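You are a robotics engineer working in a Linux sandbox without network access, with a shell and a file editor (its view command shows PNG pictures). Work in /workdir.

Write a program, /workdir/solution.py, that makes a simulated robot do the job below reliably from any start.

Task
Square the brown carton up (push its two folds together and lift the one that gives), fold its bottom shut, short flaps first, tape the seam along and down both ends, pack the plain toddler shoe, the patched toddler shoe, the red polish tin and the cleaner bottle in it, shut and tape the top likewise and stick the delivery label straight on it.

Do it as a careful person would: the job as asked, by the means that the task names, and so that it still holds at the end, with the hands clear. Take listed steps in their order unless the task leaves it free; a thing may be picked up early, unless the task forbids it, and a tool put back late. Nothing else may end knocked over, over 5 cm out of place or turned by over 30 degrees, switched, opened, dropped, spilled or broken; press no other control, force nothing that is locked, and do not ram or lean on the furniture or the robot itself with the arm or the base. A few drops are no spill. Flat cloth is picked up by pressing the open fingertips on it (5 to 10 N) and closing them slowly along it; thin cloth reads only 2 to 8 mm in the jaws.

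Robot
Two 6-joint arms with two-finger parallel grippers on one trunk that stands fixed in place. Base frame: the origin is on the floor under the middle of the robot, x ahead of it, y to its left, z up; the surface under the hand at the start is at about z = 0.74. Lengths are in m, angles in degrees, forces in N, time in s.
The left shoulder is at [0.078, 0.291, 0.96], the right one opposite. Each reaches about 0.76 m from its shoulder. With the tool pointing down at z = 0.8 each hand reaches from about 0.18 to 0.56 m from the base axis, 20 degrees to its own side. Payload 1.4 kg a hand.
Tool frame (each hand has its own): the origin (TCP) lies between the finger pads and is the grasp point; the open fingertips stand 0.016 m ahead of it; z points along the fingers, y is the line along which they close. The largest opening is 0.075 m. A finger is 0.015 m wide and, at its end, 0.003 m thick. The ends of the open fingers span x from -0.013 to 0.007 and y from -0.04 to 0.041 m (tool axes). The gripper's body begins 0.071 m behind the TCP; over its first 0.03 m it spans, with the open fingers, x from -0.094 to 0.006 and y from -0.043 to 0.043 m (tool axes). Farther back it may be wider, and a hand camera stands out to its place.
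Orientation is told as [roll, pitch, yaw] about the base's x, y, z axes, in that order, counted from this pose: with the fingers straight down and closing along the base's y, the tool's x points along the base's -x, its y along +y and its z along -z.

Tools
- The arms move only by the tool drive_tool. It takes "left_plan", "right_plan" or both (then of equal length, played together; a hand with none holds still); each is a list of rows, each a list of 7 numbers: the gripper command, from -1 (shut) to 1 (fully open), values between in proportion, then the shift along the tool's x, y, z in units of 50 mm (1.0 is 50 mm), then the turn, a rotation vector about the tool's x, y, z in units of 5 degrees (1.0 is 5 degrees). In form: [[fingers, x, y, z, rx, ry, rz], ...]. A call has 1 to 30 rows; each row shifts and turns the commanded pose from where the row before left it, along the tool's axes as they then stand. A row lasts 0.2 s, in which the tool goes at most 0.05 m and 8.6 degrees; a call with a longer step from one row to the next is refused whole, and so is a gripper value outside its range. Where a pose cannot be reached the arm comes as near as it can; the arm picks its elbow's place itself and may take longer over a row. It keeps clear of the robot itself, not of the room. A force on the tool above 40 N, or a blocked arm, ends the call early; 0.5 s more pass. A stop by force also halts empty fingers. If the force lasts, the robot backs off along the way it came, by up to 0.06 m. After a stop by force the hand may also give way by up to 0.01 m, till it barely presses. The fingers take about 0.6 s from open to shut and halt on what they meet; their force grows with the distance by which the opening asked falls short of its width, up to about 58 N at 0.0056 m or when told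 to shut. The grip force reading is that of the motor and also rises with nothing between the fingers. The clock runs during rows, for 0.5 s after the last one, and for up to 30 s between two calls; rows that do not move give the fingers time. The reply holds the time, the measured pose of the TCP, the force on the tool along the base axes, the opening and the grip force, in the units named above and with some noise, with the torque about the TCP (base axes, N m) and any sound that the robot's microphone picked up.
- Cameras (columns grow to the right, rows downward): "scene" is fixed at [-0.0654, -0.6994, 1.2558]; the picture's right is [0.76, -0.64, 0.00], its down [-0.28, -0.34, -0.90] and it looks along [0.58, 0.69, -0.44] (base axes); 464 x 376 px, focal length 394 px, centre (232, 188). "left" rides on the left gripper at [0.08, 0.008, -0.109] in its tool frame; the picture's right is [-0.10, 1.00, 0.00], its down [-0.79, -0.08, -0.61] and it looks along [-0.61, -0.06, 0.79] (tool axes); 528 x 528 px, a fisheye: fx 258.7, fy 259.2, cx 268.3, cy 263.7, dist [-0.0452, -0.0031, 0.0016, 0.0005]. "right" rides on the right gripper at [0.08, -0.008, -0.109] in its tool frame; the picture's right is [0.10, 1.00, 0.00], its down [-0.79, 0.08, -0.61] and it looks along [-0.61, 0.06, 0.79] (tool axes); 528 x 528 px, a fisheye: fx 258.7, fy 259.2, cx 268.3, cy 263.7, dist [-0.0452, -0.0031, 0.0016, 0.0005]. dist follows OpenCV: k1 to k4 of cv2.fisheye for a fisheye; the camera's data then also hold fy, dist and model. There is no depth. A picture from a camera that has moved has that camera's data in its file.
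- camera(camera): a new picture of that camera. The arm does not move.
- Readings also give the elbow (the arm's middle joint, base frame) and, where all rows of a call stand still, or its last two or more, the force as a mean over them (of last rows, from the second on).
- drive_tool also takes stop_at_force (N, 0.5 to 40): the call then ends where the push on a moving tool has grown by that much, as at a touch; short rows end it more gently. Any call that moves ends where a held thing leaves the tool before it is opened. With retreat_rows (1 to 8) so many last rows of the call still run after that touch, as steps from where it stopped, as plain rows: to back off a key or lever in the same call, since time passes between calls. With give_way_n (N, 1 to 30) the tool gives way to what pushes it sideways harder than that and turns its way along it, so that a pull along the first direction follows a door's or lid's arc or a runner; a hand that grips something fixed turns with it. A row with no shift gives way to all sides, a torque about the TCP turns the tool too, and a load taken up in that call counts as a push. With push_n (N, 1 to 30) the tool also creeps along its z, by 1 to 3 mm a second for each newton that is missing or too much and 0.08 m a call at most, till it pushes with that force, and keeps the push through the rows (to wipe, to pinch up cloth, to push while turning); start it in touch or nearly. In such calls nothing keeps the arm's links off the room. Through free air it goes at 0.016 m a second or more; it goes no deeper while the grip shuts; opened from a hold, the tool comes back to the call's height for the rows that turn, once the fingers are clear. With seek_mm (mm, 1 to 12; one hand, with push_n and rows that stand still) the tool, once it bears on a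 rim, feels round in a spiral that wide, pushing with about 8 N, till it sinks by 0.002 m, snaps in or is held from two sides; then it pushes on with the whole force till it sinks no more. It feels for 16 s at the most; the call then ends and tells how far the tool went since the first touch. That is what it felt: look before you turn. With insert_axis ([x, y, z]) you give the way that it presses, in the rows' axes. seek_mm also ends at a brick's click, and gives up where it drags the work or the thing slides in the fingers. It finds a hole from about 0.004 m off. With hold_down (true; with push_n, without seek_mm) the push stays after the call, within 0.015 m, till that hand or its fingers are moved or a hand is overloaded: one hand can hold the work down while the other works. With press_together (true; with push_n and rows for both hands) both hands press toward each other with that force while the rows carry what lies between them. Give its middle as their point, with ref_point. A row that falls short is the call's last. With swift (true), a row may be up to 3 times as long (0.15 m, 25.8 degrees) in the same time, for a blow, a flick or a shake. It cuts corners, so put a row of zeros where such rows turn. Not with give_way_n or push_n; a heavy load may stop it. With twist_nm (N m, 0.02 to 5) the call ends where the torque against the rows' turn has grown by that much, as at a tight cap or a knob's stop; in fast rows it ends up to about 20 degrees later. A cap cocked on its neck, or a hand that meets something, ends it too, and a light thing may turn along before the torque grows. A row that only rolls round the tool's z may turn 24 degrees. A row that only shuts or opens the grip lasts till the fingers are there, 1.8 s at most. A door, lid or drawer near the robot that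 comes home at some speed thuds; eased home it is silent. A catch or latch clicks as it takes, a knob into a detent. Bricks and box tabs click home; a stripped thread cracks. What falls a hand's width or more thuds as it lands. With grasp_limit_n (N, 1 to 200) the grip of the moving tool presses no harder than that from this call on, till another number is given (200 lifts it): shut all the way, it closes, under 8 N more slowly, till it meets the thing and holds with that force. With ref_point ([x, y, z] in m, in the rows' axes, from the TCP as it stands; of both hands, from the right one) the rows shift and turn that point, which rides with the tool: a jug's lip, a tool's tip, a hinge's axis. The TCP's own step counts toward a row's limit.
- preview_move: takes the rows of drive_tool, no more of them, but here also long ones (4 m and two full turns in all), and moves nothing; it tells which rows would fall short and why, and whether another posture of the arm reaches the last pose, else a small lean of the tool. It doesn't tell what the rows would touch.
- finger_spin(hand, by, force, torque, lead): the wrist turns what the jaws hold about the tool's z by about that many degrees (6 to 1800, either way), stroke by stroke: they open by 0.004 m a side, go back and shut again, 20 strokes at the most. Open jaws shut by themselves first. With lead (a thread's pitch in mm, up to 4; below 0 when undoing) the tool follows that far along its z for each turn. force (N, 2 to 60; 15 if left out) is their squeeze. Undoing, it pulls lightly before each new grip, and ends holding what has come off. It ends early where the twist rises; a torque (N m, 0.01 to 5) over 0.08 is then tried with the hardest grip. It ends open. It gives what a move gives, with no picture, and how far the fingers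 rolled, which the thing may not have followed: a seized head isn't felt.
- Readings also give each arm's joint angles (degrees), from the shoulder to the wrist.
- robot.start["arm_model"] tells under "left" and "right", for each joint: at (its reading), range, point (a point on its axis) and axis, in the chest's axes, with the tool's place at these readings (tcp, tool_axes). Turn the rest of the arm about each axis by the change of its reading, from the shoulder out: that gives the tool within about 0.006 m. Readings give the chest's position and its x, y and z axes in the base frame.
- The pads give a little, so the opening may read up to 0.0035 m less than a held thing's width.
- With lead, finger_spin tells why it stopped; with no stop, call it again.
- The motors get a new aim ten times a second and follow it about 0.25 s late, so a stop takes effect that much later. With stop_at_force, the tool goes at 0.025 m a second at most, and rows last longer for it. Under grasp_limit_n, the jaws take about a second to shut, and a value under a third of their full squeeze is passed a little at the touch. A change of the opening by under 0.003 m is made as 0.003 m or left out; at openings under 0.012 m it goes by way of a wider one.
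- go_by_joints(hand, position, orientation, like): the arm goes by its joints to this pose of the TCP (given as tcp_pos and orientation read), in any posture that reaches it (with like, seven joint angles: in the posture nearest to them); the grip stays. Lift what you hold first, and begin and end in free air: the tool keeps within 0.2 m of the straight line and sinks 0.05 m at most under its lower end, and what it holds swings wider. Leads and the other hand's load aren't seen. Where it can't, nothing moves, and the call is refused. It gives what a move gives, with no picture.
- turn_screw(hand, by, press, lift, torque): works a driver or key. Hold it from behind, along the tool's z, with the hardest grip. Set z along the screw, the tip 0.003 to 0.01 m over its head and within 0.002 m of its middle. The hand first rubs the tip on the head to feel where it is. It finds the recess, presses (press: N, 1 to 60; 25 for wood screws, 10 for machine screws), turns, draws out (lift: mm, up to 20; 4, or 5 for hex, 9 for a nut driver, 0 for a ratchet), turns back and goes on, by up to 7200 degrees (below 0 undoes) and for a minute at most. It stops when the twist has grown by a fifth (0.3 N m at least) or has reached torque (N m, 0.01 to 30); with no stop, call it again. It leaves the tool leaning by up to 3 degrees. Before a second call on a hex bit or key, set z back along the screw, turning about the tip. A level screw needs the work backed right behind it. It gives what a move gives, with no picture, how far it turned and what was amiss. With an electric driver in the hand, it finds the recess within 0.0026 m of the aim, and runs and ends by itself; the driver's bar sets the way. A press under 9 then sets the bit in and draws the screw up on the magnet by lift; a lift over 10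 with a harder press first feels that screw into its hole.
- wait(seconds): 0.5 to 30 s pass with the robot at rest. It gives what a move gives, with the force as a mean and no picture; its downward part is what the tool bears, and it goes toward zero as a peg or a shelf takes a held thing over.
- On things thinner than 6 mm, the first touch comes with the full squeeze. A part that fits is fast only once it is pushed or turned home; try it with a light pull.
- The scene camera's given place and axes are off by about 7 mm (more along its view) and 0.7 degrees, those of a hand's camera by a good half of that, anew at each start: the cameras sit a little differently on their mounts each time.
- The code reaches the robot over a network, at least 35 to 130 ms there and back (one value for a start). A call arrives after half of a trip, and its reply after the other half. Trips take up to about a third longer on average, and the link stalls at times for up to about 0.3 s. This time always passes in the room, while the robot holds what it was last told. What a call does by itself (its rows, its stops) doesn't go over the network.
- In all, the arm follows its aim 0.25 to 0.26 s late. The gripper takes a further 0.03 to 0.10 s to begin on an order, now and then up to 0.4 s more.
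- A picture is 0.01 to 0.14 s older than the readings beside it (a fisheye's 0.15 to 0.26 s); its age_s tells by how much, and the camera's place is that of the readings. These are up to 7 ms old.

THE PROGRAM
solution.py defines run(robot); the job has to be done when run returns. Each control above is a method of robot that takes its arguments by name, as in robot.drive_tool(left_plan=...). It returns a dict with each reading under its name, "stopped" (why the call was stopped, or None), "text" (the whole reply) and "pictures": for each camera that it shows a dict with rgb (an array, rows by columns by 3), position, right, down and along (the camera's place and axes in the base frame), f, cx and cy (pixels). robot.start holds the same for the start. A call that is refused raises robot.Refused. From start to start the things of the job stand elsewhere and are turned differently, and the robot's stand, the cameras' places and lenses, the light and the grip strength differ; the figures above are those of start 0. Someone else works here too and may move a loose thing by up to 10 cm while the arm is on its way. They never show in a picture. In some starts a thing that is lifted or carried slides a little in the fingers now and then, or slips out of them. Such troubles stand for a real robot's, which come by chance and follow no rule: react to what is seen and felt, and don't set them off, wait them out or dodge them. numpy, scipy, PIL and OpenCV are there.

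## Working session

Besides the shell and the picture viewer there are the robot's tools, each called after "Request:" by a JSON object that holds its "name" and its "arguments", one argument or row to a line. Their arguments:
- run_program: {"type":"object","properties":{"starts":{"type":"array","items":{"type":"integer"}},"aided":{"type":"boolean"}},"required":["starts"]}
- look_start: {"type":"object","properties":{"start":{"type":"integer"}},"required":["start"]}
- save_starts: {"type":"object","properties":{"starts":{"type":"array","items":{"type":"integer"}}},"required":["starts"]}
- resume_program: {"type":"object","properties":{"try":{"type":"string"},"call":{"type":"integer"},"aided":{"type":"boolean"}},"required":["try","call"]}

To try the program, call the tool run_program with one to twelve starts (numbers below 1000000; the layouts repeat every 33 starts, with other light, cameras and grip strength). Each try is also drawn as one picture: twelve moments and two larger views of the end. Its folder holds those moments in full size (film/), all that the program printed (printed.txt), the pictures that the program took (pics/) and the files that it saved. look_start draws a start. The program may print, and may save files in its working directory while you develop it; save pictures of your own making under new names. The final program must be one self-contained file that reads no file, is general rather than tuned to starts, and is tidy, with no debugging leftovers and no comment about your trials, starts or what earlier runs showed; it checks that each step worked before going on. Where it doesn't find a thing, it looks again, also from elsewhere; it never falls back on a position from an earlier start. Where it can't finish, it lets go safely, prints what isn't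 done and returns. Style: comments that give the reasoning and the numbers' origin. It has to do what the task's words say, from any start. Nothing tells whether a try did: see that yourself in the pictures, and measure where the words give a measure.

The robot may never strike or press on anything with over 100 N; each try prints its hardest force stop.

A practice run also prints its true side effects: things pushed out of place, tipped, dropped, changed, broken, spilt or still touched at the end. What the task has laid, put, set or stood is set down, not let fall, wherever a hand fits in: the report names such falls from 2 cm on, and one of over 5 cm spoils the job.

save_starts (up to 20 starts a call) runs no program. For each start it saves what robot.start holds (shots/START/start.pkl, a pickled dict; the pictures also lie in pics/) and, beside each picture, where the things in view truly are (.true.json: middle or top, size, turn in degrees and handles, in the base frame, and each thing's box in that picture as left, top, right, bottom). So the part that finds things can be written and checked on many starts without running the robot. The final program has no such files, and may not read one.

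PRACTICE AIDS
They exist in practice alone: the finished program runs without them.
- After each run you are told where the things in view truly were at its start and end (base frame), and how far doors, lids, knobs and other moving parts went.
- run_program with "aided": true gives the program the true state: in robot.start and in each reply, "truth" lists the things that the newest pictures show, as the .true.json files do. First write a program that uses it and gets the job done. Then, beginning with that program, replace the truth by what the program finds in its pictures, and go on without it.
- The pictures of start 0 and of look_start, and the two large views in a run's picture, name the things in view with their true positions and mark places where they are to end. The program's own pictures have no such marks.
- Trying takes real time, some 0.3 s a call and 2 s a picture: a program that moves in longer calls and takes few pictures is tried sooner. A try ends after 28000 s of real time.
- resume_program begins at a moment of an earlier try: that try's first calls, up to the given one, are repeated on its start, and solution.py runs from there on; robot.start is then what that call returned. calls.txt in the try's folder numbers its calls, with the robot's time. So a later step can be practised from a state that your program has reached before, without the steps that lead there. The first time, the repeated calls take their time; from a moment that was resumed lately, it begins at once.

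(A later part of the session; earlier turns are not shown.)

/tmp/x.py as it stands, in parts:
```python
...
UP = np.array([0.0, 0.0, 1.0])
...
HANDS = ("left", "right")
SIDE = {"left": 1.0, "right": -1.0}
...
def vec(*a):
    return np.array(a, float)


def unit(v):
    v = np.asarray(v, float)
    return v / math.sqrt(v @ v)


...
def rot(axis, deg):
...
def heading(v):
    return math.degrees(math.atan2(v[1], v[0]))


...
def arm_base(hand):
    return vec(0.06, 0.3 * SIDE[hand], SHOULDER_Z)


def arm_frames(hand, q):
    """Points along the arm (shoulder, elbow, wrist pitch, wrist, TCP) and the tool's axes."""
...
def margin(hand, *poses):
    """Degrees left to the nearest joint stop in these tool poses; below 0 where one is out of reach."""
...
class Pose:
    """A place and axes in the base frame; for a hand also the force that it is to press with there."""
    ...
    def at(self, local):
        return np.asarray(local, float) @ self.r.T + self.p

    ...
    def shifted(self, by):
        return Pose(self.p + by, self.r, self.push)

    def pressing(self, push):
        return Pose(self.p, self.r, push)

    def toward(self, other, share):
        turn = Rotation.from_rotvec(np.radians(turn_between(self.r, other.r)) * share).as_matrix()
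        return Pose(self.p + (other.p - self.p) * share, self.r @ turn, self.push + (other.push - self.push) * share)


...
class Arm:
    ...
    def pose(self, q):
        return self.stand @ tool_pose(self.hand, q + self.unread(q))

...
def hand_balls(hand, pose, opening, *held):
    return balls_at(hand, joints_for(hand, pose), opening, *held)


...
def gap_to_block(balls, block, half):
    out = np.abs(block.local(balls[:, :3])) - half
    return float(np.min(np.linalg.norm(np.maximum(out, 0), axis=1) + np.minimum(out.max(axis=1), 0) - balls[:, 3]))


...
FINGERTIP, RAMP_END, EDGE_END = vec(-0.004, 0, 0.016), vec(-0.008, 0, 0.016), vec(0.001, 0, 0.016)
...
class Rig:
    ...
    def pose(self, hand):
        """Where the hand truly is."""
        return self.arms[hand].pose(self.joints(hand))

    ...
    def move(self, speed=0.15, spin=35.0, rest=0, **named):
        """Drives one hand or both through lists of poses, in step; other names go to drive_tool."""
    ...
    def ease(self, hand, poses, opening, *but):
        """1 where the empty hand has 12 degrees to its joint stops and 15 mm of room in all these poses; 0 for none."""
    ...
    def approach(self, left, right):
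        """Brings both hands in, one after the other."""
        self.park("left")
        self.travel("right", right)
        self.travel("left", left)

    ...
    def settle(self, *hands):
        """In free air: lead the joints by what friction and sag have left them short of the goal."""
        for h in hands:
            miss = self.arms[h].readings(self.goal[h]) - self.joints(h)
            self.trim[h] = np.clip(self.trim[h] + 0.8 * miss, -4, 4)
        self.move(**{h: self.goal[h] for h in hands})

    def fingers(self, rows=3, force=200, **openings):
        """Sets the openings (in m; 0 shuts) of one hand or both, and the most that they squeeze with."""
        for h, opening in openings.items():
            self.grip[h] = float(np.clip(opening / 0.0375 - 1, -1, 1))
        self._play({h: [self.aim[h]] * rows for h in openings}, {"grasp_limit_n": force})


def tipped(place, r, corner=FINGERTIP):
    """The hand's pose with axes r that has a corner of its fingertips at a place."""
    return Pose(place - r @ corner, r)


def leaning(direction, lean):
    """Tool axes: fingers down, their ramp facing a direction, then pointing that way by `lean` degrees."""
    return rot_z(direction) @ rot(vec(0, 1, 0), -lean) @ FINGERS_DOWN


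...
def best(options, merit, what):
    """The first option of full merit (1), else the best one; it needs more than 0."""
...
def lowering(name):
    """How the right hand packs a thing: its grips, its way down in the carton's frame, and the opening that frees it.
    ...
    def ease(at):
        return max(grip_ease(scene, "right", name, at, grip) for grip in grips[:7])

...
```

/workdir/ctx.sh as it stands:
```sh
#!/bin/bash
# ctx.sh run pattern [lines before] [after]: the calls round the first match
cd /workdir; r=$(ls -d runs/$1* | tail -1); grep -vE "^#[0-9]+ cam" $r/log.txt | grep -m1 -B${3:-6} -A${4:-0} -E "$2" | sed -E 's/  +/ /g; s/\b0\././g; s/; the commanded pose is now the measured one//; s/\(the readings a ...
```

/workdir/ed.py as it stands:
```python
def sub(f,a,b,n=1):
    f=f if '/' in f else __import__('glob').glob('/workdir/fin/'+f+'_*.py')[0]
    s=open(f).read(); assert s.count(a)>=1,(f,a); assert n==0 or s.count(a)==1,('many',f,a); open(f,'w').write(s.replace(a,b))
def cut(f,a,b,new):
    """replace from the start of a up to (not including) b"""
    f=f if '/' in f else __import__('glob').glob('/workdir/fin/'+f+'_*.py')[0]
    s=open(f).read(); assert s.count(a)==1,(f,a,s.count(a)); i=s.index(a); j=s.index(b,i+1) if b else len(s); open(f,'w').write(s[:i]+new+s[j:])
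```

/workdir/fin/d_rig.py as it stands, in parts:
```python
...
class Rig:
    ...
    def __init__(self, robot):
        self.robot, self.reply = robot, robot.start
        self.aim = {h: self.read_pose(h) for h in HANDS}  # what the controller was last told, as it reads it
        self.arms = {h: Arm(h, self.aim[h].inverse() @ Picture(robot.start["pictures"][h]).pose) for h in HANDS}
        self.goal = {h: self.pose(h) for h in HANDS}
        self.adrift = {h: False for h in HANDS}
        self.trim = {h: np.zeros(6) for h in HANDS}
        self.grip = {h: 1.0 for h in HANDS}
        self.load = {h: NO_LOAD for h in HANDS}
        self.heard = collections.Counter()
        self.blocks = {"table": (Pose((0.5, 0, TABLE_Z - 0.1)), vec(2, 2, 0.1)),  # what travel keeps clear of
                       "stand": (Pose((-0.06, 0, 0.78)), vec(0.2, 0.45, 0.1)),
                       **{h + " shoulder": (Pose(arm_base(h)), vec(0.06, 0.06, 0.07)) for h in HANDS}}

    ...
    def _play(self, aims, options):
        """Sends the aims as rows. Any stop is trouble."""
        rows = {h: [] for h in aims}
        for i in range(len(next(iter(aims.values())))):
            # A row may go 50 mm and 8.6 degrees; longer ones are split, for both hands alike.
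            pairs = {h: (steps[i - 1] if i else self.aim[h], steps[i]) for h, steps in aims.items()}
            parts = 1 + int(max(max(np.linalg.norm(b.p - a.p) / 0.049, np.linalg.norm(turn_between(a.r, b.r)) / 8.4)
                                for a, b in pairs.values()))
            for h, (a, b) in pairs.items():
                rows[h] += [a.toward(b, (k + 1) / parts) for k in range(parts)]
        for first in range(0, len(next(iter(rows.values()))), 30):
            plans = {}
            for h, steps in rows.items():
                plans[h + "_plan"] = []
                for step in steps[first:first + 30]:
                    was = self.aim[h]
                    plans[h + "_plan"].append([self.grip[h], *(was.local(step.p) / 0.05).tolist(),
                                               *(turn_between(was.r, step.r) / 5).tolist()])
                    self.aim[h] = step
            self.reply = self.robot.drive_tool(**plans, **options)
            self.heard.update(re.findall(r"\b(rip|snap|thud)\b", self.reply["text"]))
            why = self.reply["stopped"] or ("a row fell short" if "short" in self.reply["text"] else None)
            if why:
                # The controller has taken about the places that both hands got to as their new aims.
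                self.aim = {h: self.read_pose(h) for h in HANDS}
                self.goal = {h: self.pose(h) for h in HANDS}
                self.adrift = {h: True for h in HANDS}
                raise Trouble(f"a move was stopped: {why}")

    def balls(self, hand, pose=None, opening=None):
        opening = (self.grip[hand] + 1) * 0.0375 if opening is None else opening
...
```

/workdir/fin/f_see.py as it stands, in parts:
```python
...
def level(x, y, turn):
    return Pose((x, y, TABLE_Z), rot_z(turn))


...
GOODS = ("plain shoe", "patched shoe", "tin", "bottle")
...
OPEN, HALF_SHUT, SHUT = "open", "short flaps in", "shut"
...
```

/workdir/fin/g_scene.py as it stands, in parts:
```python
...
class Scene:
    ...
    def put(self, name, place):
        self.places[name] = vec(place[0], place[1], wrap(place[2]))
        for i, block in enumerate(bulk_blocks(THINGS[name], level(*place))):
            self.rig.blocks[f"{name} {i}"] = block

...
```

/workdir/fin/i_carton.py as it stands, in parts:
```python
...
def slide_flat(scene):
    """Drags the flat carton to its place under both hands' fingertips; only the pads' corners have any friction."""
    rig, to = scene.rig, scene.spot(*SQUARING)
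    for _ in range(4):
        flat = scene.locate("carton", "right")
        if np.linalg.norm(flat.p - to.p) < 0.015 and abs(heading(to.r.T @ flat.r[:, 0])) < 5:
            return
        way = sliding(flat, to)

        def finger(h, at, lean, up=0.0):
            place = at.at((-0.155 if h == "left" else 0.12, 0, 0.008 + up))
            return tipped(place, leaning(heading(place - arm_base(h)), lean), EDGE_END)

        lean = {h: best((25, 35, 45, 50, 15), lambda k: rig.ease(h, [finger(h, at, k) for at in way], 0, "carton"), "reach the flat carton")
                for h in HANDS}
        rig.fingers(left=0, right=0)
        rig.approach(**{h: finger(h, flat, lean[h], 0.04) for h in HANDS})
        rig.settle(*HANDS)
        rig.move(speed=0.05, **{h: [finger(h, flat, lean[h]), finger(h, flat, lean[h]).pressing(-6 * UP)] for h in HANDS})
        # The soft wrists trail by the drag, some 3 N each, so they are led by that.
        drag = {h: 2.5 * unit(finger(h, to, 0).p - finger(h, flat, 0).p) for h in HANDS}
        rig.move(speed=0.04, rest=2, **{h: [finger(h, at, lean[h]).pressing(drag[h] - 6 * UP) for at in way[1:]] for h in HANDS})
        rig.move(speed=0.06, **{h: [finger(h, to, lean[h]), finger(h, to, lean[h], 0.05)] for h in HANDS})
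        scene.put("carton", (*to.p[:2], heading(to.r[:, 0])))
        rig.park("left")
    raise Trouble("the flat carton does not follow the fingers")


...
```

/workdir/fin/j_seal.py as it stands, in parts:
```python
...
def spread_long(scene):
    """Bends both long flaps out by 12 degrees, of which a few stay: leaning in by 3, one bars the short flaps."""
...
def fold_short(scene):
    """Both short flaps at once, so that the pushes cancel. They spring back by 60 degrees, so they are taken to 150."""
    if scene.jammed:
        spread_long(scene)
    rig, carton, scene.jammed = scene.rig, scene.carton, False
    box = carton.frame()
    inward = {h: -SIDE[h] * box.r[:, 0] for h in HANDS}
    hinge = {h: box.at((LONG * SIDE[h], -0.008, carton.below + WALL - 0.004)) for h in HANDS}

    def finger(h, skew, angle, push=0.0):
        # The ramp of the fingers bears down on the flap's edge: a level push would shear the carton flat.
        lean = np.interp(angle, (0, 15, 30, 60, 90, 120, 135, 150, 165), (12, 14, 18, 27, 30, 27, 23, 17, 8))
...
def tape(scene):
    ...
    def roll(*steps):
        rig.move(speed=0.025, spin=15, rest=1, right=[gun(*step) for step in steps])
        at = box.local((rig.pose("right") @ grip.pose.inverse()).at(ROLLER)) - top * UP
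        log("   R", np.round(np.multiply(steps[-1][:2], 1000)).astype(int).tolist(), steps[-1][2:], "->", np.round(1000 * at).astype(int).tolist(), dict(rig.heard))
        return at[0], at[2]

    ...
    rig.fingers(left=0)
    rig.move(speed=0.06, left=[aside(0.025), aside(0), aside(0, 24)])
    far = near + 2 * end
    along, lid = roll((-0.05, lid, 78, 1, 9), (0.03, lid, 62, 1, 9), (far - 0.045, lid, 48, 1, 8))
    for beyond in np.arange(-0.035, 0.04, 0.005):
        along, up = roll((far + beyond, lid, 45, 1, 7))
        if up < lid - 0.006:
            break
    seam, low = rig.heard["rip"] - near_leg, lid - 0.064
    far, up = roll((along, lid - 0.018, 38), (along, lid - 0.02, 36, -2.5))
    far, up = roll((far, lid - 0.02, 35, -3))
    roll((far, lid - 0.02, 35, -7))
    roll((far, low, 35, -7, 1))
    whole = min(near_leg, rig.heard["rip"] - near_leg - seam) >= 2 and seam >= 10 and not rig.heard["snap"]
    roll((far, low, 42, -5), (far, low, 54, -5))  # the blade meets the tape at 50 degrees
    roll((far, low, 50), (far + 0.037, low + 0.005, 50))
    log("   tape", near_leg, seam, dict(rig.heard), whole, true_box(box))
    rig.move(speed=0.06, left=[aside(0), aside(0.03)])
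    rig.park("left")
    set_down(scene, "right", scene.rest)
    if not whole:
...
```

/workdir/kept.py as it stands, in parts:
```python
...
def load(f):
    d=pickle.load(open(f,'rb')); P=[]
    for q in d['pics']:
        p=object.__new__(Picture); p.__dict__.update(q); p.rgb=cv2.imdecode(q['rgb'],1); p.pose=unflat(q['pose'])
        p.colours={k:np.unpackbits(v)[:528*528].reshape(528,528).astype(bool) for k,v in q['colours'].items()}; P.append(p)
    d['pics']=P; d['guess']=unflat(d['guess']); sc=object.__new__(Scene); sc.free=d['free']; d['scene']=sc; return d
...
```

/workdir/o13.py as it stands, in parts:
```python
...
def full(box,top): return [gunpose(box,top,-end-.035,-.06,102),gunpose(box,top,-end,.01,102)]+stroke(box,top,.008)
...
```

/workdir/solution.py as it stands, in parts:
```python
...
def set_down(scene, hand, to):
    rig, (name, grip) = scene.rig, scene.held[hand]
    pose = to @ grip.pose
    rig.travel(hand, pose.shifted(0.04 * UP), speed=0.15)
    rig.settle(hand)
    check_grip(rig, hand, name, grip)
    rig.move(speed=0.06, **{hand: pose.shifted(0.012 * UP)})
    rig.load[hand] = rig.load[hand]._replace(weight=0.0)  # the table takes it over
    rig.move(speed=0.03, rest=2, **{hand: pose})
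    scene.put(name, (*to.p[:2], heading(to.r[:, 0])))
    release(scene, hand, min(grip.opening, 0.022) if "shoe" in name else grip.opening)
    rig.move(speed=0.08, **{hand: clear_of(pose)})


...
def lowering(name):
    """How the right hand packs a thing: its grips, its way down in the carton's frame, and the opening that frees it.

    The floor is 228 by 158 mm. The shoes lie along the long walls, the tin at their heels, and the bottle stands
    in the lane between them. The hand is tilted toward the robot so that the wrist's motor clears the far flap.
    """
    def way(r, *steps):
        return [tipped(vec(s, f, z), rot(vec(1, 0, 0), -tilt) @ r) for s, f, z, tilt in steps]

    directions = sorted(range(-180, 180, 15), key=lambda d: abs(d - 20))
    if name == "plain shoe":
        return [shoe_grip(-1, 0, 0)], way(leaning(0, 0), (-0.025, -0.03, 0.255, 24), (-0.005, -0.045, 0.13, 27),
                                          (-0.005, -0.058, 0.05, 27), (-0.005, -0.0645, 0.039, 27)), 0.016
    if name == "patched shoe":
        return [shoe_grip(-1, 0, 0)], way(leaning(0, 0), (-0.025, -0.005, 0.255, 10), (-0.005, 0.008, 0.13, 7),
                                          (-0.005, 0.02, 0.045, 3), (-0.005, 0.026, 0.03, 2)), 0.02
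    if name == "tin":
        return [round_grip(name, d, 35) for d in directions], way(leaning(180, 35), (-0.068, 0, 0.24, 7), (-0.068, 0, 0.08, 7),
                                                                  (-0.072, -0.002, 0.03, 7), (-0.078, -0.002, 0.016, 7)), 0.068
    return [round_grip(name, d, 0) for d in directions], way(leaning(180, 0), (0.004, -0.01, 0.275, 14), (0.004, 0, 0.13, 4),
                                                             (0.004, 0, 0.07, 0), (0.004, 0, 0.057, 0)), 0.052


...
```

View /workdir/v/m1.png

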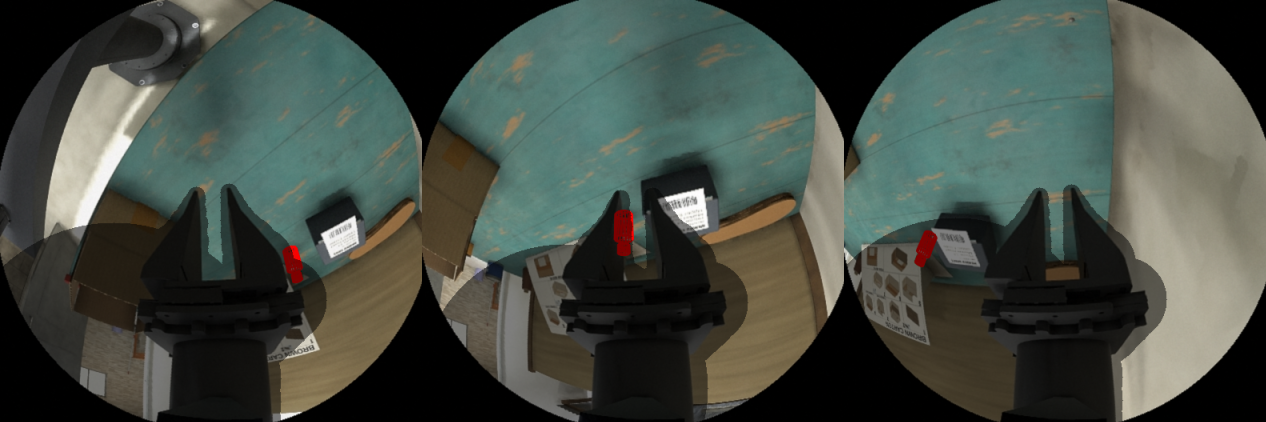

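```bash
cd /workdir; rm v/m1.png; cat > t_body2.py <<'E'
import pickle,glob,re,collections
exec(''.join(open(f).read() for f in sorted(glob.glob('fin/[a-d]_*.py'))))
rows=[r for r in pickle.load(open('/tmp/body.pkl','rb')) if r[2] or 'short' not in r[6]]
im=np.full((900,1500,3),255,np.uint8)
for h,q,bad,sh,bb,n,t,p in rows:
    c=(0,0,255) if bad else (0,160,0)
    i=np.argmin(bb[:n,0]-bb[:n,3]); m=bb[i]
    cv2.circle(im,(int(700-m[1]*1000),int(430-(m[0]-m[3])*1000)),3,c,-1)
    cv2.circle(im,(int(800+(m[2]-.74)*1500),int(430-(m[0]-m[3])*1000)),3,c,-1)
    w=arm_frames(h,q)[0]
    cv2.circle(im,(int(700-w[2][1]*SIDE[h]*1000),int(880-w[2][0]*1000)),3,c,-1)
    cv2.circle(im,(int(950+q[1]*4),int(480+(q[2]-20)*2.5)),3,c,-1)
for x in (0,.1,.2,.3):
    cv2.line(im,(0,int(430-x*1000)),(1500,int(430-x*1000)),(200,200,200)); cv2.line(im,(0,int(880-x*1000)),(750,int(880-x*1000)),(200,200,200))
for y in np.arange(0,.7,.1): cv2.line(im,(int(700-y*1000),0),(int(700-y*1000),900),(200,200,200))
for z in (.74,.84,.94,1.04): cv2.line(im,(int(800+(z-.74)*1500),0),(int(800+(z-.74)*1500),440),(200,200,200))
cv2.imwrite('v/m1.png',im)
E
python3 t_body2.py
```

```text
(no output)
```

View /workdir/v/m1.png

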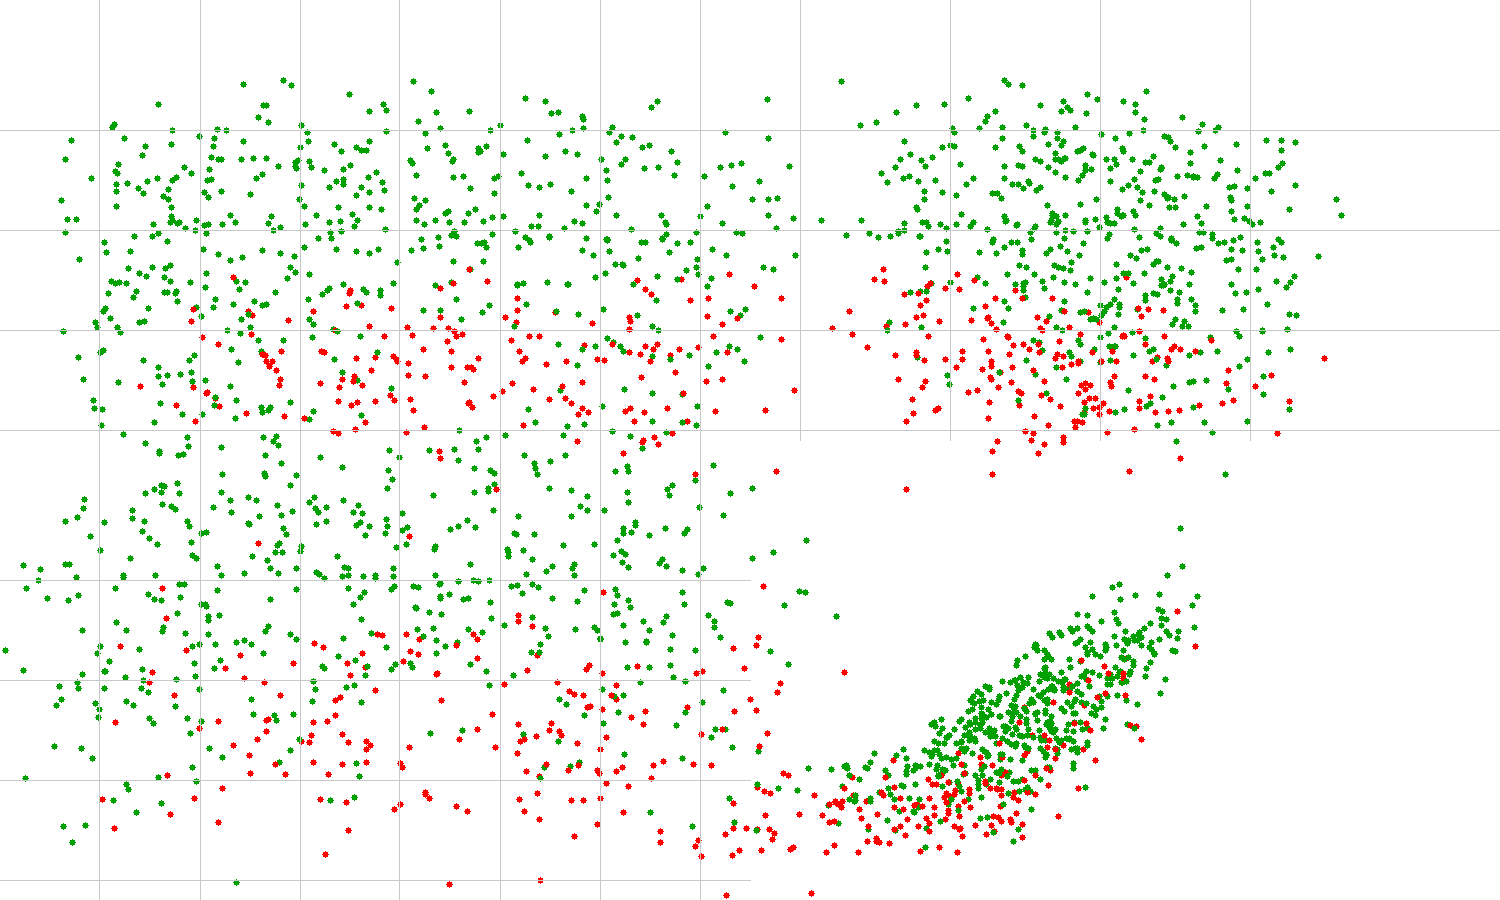

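```bash
cd /workdir; cat > t_body3.py <<'E'
import pickle,glob,re,collections
exec(''.join(open(f).read() for f in sorted(glob.glob('fin/[a-d]_*.py'))))
rows=[r for r in pickle.load(open('/tmp/body.pkl','rb')) if r[2] or 'short' not in r[6]]
bad=np.array([r[2] for r in rows]); sh=np.array([r[3] for r in rows])
def gaps(X,Z,Y,R,H):
    g=[]
    for r in rows:
        b=r[4]
        a=gap_to_block(b,Pose((X-.3,0,Z-.3)),vec(.3,Y,.3))
        c=gap_to_block(b,Pose((.06,.3,H-.1)),vec(R,R,.1))
        g.append(min(a,c))
    return np.array(g)
res=[]
for X in (.13,.14,.15,.16,.17):
  for Z in (.86,.88,.9,.92,.94):
    for Y in (.38,.42,.46,.5):
        g=gaps(X,Z,Y,.06,1.03); res.append((int((bad&(g>0)).sum())*3+int((~bad&(g<0)).sum()),int((bad&(g>0)).sum()),int((~bad&(g<0)).sum()),X,Z,Y))
for r in sorted(res)[:10]: print(r)
g=gaps(.14,.88,.45,.06,1.03)
print('now',[(round(g[i],3),sh[i],np.round(rows[i][7],2).tolist(),np.round(rows[i][1]).astype(int).tolist()) for i in np.argsort(-g*bad)[:14]])
E
python3 t_body3.py
```

```text
(27, 4, 15, 0.16, 0.86, 0.46)
(32, 3, 23, 0.17, 0.86, 0.46)
(37, 4, 25, 0.16, 0.86, 0.5)
(39, 3, 30, 0.16, 0.88, 0.46)
(44, 2, 38, 0.17, 0.88, 0.46)
(44, 10, 14, 0.15, 0.86, 0.46)
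(45, 3, 36, 0.17, 0.86, 0.5)
(45, 6, 27, 0.15, 0.88, 0.46)
(46, 12, 10, 0.16, 0.86, 0.42)
(51, 9, 24, 0.16, 0.88, 0.42)
now [(np.float64(0.016), np.float64(0.02), [0.26, -0.01, 0.79], [61, 19, 140, -14, 86, -48]), (np.float64(0.015), np.float64(0.02), [0.21, 0.5, 0.82], [-18, 11, 161, -7, 132, -84]), (np.float64(0.011), np.float64(0.026), [0.21, 0.11, 0.76], [57, 61, 87, 76, 86, -50]), (np.float64(0.01), np.float64(0.014), [0.26, 0.07, 0.81], [54, 5, 146, 6, 85, -76]), (np.float64(0.008), np.float64(0.044), [0.19, 0.2, 0.79], [2, 36, 132, 51, 71, 69]), (np.float64(0.007), np.float64(0.025), [0.22, 0.33, 0.81], [31, 19, 145, 42, 116, -68]), (np.float64(0.006), np.float64(0.031), [0.22, 0.56, 0.82], [-66, 2, 154, -17, 79, 16]), (np.float64(0.004), np.float64(0.035), [0.13, 0.34, 0.93], [1, -24, 139, 77, 105, 10]), (np.float64(0.004), np.float64(0.042), [0.15, 0.24, 0.83], [35, 9, 141, 53, 101, 45]), (np.float64(0.003), np.float64(0.061), [0.21, -0.04, 0.78], [72, 57, 72, 66, 98, -16]), (np.float64(0.003), np.float64(0.013), [0.2, 0.0, 0.86], [71, 33, 92, 63, 99, -17]), (np.float64(0.003), np.float64(0.021), [0.26, 0.29, 0.76], [19, 2, 169, -7, 93, -88]), (np.float64(0.003), np.float64(0.019), [0.13, -0.04, 0.88], [64, 19, 111, 39, 64, 26]), (np.float64(0.001), np.float64(0.05), [0.29, 0.24, 0.77], [-13, 18, 163, -27, 54, 20])]
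```

```bash
cd /workdir; W=330 ./ctx.sh 099_start16 "leant" 8 4; grep -h "packed" runs/09[79]*/log.txt | sed -E 's/  +/ /g; s/\b0\././g' | cut -c1-120 | awk '{k=(NR-1)%4; a[k]=a[k]"\n"$0} END{print a[2]}'; sed -n '/def watch/,/^def [a-z_]*(.*):$/p' dev/spy.py | head -30
```

```text
#434 R[390,-45,813] F[3,4,-2] o75 e[-1,0,0]
#435 R[390,-46,814] F[3,2,-1] o75 e[-1,0,-1]
 search tin .417 -.055 -45 off 3 4 0 q0.97
#438 R[407,-51,760] F[-1,0,0] o75 e[0,2,3]
#439 R[408,-51,759] F[-1,-1,2] o57 e[0,2,2]
#440 R[408,-52,802] F[-2,-3,0] o57 e[0,1,0]
#441 R[435,-338,992] F[-1,0,0] o57 e[1,3,1]
#442 R[434,-340,991] F[-1,1,-1] o57 e[0,2,0]
#443 R[442,-344,784] F[-4,-2,3] o57 e[6,3,3] !the right forearm leant on something, up to 4 N
#444 R[460,-347,777] F[-2,2,5] o57 e[22,6,10] !the right forearm leant on something, up to 10 N
#445 R[460,-347,777] F[-2,2,6] o68 e[23,6,10] !the right forearm leant on something, up to 11 N
#446 R[435,-341,990] F[1,1,-3] o68 e[1,2,-1] !the right forearm leant on something, up to 10 N
 packed tin [-73. -27. 20.] turn 139 tilt 0


 packed tin [-66. 1. 20.] turn 166 tilt 0
 packed tin [-74. 5. 20.] turn -131 tilt 0
 packed tin [-69. 5. 20.] turn 164 tilt 0
 packed tin [-74. 1. 20.] turn 11 tilt 0
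 packed tin [-74. 10. 20.] turn 73 tilt 0
 packed tin [-76. 3. 20.] turn 64 tilt 0
 packed tin [-72. 5. 20.] turn -101 tilt 0
 packed tin [-69. -1. 20.] turn 63 tilt 0
 packed tin [-64. -1. 20.] turn -166 tilt 0
 packed tin [-73. -27. 20.] turn 139 tilt 0
 packed tin [-69. -19. 20.] turn -45 tilt 0
def watch(*what):
    if not SPY.truth or DRY: return
    SPY.camera(camera="scene"); t = SPY.now.get("brown carton")
    if t: log("   watch", *what, np.round(1000 * np.array(t["centre"])).astype(int).tolist(), "y%.0f t%s" % (t["yaw"], t.get("tilt", 0)))
def keep(name, pictures, guess, x):
```

```bash
cd /workdir; grep -E "^   R |^   tape|TROUBLE" runs/099_start10/log.txt | awk '/tape/{n++} n==1||(n==2&&/tape/)' | tail -22 | sed -E 's/  +/ /g; s/\b0\././g' | cut -c1-150; W=260 ./ctx.sh 099_start14 "stopped in" 5 1
```

```text
 R [-134, -18] (102, 5.5, -1) -> [-129, 3, -17] {'rip': 3}
 R [-134, -13] (102, 5.5, -1) -> [-128, 2, -12] {'rip': 3}
 R [-134, -8] (102, 5.5, -1) -> [-129, 2, -7] {'rip': 3}
 R [-134, -3] (102, 5.5, -1) -> [-129, 2, -3] {'rip': 3}
 R [-134, 2] (102, 5.5, -1) -> [-124, 1, 7] {'rip': 4}
 R [-134, 7] (102, 5.5, -1) -> [-90, 12, 15] {'rip': 4}
 R [-89, 15] (92, 1, 9) -> [-83, 7, 12] {'rip': 5}
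 R [85, 12] (48, 1, 8) -> [91, 3, 10] {'rip': 14}
 R [95, 10] (45, 1, 7) -> [103, 1, 9] {'rip': 14}
 R [100, 10] (45, 1, 7) -> [107, 0, 9] {'rip': 15}
 R [105, 10] (45, 1, 7) -> [113, 1, 9] {'rip': 15}
 R [110, 10] (45, 1, 7) -> [118, 1, 10] {'rip': 15}
 R [115, 10] (45, 1, 7) -> [122, 1, 9] {'rip': 15}
 R [120, 10] (45, 1, 7) -> [126, 1, 10] {'rip': 15}
 R [125, 10] (45, 1, 7) -> [143, 5, -4] {'rip': 15}
 R [143, -10] (36, -2.5) -> [138, 1, -1] {'rip': 15}
 R [138, -10] (35, -3) -> [135, -1, 2] {'rip': 15}
 R [135, -10] (35, -7) -> [132, -2, 4] {'rip': 15}
 R [135, -54] (35, -7, 1) -> [125, -19, 3] {'rip': 15}
 R [135, -54] (54, -5) -> [125, -33, 5] {'rip': 15}
 R [172, -49] (50,) -> [172, -4, -42] {'rip': 15, 'snap': 1}
 tape 4 11 {'rip': 15, 'snap': 1} False 
#391 L[312,130,779] F[0,0,1] o3 e[2,-2,0]
#392 L[308,131,820] F[1,0,-3] o3 e[-2,-1,-4]
#393 L[385,-104,822] F[-1,1,0] o3 e[0,-2,1]
#394 L[384,-102,821] F[1,0,0] o3 e[0,-1,0]
#395 L[384,-102,794] F[1,0,1] o3 e[0,-1,1]
#396 L[384,-104,784] F[-2,3,0] o3 e[0,-3,2] !stops so far: 1, the hardest at 40 N !stopped in row 5 (left hand): the force on the tool passed its limit at 40 N ; the commanded pose is now the mea
TROUBLE a move was stopped: stopped in row 5 (left hand): the force on the tool passed its limit at 40 N  | _play < move < set_down < carry < pack
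```

```bash
cd /workdir; for r in 099_start1{0,1,4,5,6,7} 097_start{7,8,1,4}; do echo $r; grep -E "^   R |^   tape" runs/$r/log.txt | grep -E -B2 -A3 "\(36, -2.5" | sed -E 's/  +/ /g; s/\b0\././g; s/R //; s/\([^)]*\) //; s/.rip.: //; s/, /,/g' | tr -d '\n' | sed 's/--/\n/g'; echo; done
```

```text
099_start10
 [128,9] -> [131,2,9] {15} [133,9] -> [148,8,-9] {15} [148,-11] -> [143,2,-9] {15} [143,-11] -> [143,2,-9] {15} [143,-11] -> [140,1,-9] {16} [143,-55] -> [140,0,-52] {17}
 [120,10] -> [126,1,10] {15} [125,10] -> [143,5,-4] {15} [143,-10] -> [138,1,-1] {15} [138,-10] -> [135,-1,2] {15} [135,-10] -> [132,-2,4] {15} [135,-54] -> [125,-19,3] {15}
 [117,9] -> [124,1,9] {15} [122,9] -> [143,6,-7] {15} [143,-11] -> [140,4,-8] {15} [140,-11] -> [140,4,-8] {15} [140,-11] -> [137,4,-7] {16} [140,-55] -> [137,4,-51] {17}
099_start11
 [117,10] -> [123,-4,10] {15} [122,10] -> [143,4,-10] {15} [143,-10] -> [139,1,-6] {15} [139,-10] -> [137,-1,-7] {15} [137,-10] -> [135,-1,-6] {16} [137,-54] -> [135,0,-51] {17}
 [109,10] -> [122,-5,9] {15} [114,10] -> [140,1,-7] {15} [140,-10] -> [138,1,-8] {16} [138,-10] -> [136,1,-6] {16} [136,-10] -> [133,1,-5] {16} [136,-54] -> [133,0,-50] {17}
099_start14
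 [119,8] -> [124,-3,9] {15} [124,8] -> [141,6,-13] {15} [141,-12] -> [137,-1,-11] {15} [137,-12] -> [137,-1,-11] {15} [137,-12] -> [134,-2,-11] {16} [137,-56] -> [134,-1,-55] {17}
 [118,9] -> [124,-2,9] {15} [123,9] -> [142,6,-11] {15} [142,-11] -> [137,3,-9] {15} [137,-11] -> [135,3,-10] {15} [135,-11] -> [132,1,-9] {16} [135,-55] -> [132,1,-53] {17}
099_start15
 [120,8] -> [119,4,8] {15} [125,8] -> [138,14,-15] {15} [138,-12] -> [134,2,-11] {15} [134,-12] -> [133,1,-12] {15} [133,-12] -> [130,2,-11] {16} [133,-56] -> [130,2,-54] {17}
 [125,8] -> [134,4,2] {15} [130,8] -> [143,16,-14] {15} [143,-12] -> [137,4,-6] {15} [137,-12] -> [136,2,-7] {15} [136,-12] -> [133,2,-6] {16} [136,-56] -> [133,2,-51] {17}
099_start16
 [119,8] -> [121,1,8] {15} [124,8] -> [139,10,-13] {15} [139,-12] -> [133,5,-8] {15} [133,-12] -> [132,3,-10] {15} [132,-12] -> [129,2,-10] {16} [132,-56] -> [129,1,-53] {17}
 [121,8] -> [124,-1,8] {15} [126,8] -> [140,5,-9] {15} [140,-12] -> [136,-1,-8] {15} [136,-12] -> [134,-3,-8] {15} [134,-12] -> [132,-2,-7] {16} [134,-56] -> [132,-3,-51] {17}
099_start17
 [116,12] -> [121,0,13] {15} [121,12] -> [141,7,-7] {15} [141,-8] -> [137,2,-3] {15} [137,-8] -> [136,2,-4] {15} [136,-8] -> [134,2,-4] {16} [136,-52] -> [134,2,-46] {17}
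 [122,13] -> [124,-2,13] {15} [127,13] -> [143,7,-7] {15} [143,-7] -> [137,1,-5] {15} [137,-7] -> [135,1,-6] {15} [135,-7] -> [132,1,-6] {16} [135,-51] -> [133,1,-49] {17}
097_start7

097_start8

097_start1

097_start4
```

```bash
cd /workdir; cat > t_tin.py <<'E'
import glob
log=print
exec(''.join(open(f).read() for f in sorted(glob.glob('fin/[a-j]_*.py'))))
for X in (.39,.46):
  box=level(X,-.29,98)
  walls={'far':(box@Pose((0,-.085,.099)),vec(.12,.002,.099)),'near':(box@Pose((0,.085,.099)),vec(.12,.002,.099)),'+s':(box@Pose((.12,0,.096)),vec(.002,.085,.096)),'-s':(box@Pose((-.12,0,.096)),vec(.002,.085,.096))}
  for name in GOODS:
    g,way,o=lowering(name)
    for extra in ((0,3,5,7) if name=='tin' else (0,)):
        w=[box@tipped(p.at(FINGERTIP),rot(vec(1,0,0),-extra)@p.r) for p in way]
        path=[a.toward(b,k) for a,b in zip(w,w[1:]) for k in np.linspace(0,1,6)]
        print(X,name,extra,{k:int(1000*min(gap_to_block(hand_balls('right',p,o),*b) for p in path)) for k,b in walls.items()},round(margin('right',*path)))
E
python3 t_tin.py
```

```text
0.39 plain shoe 0 {'far': 9, 'near': 27, '+s': 24, '-s': 8} 24
0.39 patched shoe 0 {'far': 24, 'near': 6, '+s': 24, '-s': 8} 16
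0.39 tin 0 {'far': 10, 'near': 11, '+s': 19, '-s': 6} 23
0.39 tin 3 {'far': 20, 'near': 6, '+s': 19, '-s': 6} 26
0.39 tin 5 {'far': 27, 'near': 3, '+s': 19, '-s': 6} 29
0.39 tin 7 {'far': 33, 'near': 0, '+s': 19, '-s': 6} 31
0.39 bottle 0 {'far': 14, 'near': 26, '+s': 10, '-s': 23} 16
0.46 plain shoe 0 {'far': 9, 'near': 27, '+s': 24, '-s': 8} 23
0.46 patched shoe 0 {'far': 24, 'near': 6, '+s': 24, '-s': 8} 13
0.46 tin 0 {'far': 10, 'near': 11, '+s': 19, '-s': 6} 19
0.46 tin 3 {'far': 20, 'near': 6, '+s': 19, '-s': 6} 24
0.46 tin 5 {'far': 27, 'near': 3, '+s': 19, '-s': 6} 27
0.46 tin 7 {'far': 33, 'near': 0, '+s': 19, '-s': 6} 30
0.46 bottle 0 {'far': 14, 'near': 26, '+s': 10, '-s': 23} 13
```

```bash
cd /workdir; cat > /tmp/e.py <<'E'
import sys; sys.path.insert(0,'/workdir')
from ed import *
sub('d','''"stand": (Pose((-0.06, 0, 0.78)), vec(0.2, 0.45, 0.1)),''','''"stand": (Pose((-0.04, 0, 0.765)), vec(0.203, 0.465, 0.1)),  # as preview_move tells it''')
sub('d','''                self.adrift = {h: True for h in HANDS}
''','''                self.adrift = {h: True for h in HANDS}
                if "robot's body" in self.reply["text"]:
                    self.blocks["stand"][1][:] += 0.01
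''')
sub('h','''way(leaning(180, 35), (-0.068, 0, 0.24, 7), (-0.068, 0, 0.08, 7),
                                                                  (-0.072, -0.002, 0.03, 7), (-0.078, -0.002, 0.016, 7)), 0.068''','''way(leaning(180, 35), (-0.068, 0, 0.24, 10), (-0.068, -0.002, 0.08, 10),
                                                                  (-0.072, -0.004, 0.03, 10), (-0.078, -0.004, 0.017, 10)), 0.068''')
sub('h','''    rig.move(speed=0.03, rest=2, **{hand: pose})
''','''    rig.move(speed=0.03, rest=2, **{hand: pose.shifted(0.004 * ("shoe" in name) * UP)})  # a shoe sags in the pinch
''')
cut('i','''        def finger(h, at, lean, up=0.0):
            place = at.at((-0.155''','''        scene.put("carton", (*to.p[:2]''','''        def finger(h, at, up=0.0, push=vec(0, 0, 0), how=None):
            swing, lean = how or hold[h]
            place = at.at((-0.155, 0, 0.009 + up) if h == "left" else (0.12, 0, 0.011 + up))
            return tipped(place, leaning(heading(place - arm_base(h)) - SIDE[h] * swing, lean), EDGE_END).pressing(push)

        def merit(h, how):
            # Steep fingers that point the way they go would wedge themselves against the friction of 0.4.
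            along = finger(h, flat, how=how).r[:, 2]
            free = math.sqrt(1 - along[2] ** 2) + 0.4 * along[2] * unit(along * vec(1, 1, 0)) @ ahead[h]
            return min(free / 0.4, rig.ease(h, [finger(h, at, how=how) for at in way], 0, "carton"))

        ahead = {h: unit(finger(h, to, how=(0, 0)).p - finger(h, flat, how=(0, 0)).p) for h in HANDS}
        hold = {h: best(itertools.product((0, 40, 80, -40), (35, 45, 25, 50)), functools.partial(merit, h), "reach the flat carton") for h in HANDS}
        rig.fingers(left=0, right=0)
        rig.approach(**{h: finger(h, flat, 0.04) for h in HANDS})
        rig.settle(*HANDS)
        rig.move(speed=0.05, **{h: [finger(h, flat), finger(h, flat, 0, -6 * UP)] for h in HANDS})
        # The soft wrists trail by the drag, some 3 N each, so they are led by that.
        rig.move(speed=0.04, rest=2, **{h: [finger(h, at, 0, 2.5 * ahead[h] - 6 * UP) for at in way[1:]] for h in HANDS})
        rig.move(speed=0.06, **{h: [finger(h, to), finger(h, to, 0.05)] for h in HANDS})
''')
cut('j','''    seam, low = rig.heard["rip"] - near_leg, lid - 0.064''','''    roll((far, low, 35, -7, 1))''','''    seam, high, low = rig.heard["rip"] - near_leg, lid - 0.02, lid - 0.064
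    # The flaps end 5 mm short of the wall. A push into that notch would make the roller climb back.
    for _ in range(3):
        high -= 0.006
        if roll((along, high, 37))[1] < lid - 0.02:
            break
    far, up = roll((along, high, 36, -2.5))
    far, up = roll((far, high, 35, -3))
    roll((far, high, 35, -7))
''')
sub('j','''    if scene.jammed:
        spread_long(scene)''','''    if scene.jammed or scene.carton.lower == SHUT:  # standing the carton up has left a flap leaning in
        spread_long(scene)''')
E
python3 /tmp/e.py; grep -c "left the tool" runs/09[4-9]*/log.txt | grep -v ":0"; for f in runs/09[14-9]*/log.txt; do grep -B2 -E "left the tool" $f | grep -v TROUBLE | sed -E 's/  +/ /g; s/\b0\././g; s/F\[[^]]*\] //; s/e\[[^]]*\]//; s/!.*//' | tr '\n' ' ' | sed 's/--/\n/g'; grep -q "left the tool" $f && echo " <- $f"; done
```

```text
runs/094_start3/log.txt:2
runs/094_start4/log.txt:2
runs/095_start3/log.txt:2
runs/097_start4/log.txt:2
runs/097_start8/log.txt:2
runs/099_start11/log.txt:2
#421 L[539,155,754] o57  #422 L[538,157,795] o57  #423 L[542,106,845] o30    <- runs/094_start3/log.txt
#360 L[238,253,776] o29  #361 L[238,252,776] o3  #362 L[238,252,820] o0    <- runs/094_start4/log.txt
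 MOVED red polish tin [-2. 3. 41.] tilt 1 #422 L[538,157,796] o57  #423 L[541,108,843] o42    <- runs/095_start3/log.txt
#507 R[407,-63,804] o36   MOVED cleaner bottle [ 1. 8. -1.] tilt 0 #508 R[407,-64,848] o34    <- runs/097_start4/log.txt
#488 R[383,-104,780] o3  #489 R[382,-105,822] o3  #490 R[431,-112,916] o0    <- runs/097_start8/log.txt
#789 R[313,-696,776] o22   MOVED red tape gun [-4. -7. .] tilt 0 #790 R[315,-694,817] o0    <- runs/099_start11/log.txt
```

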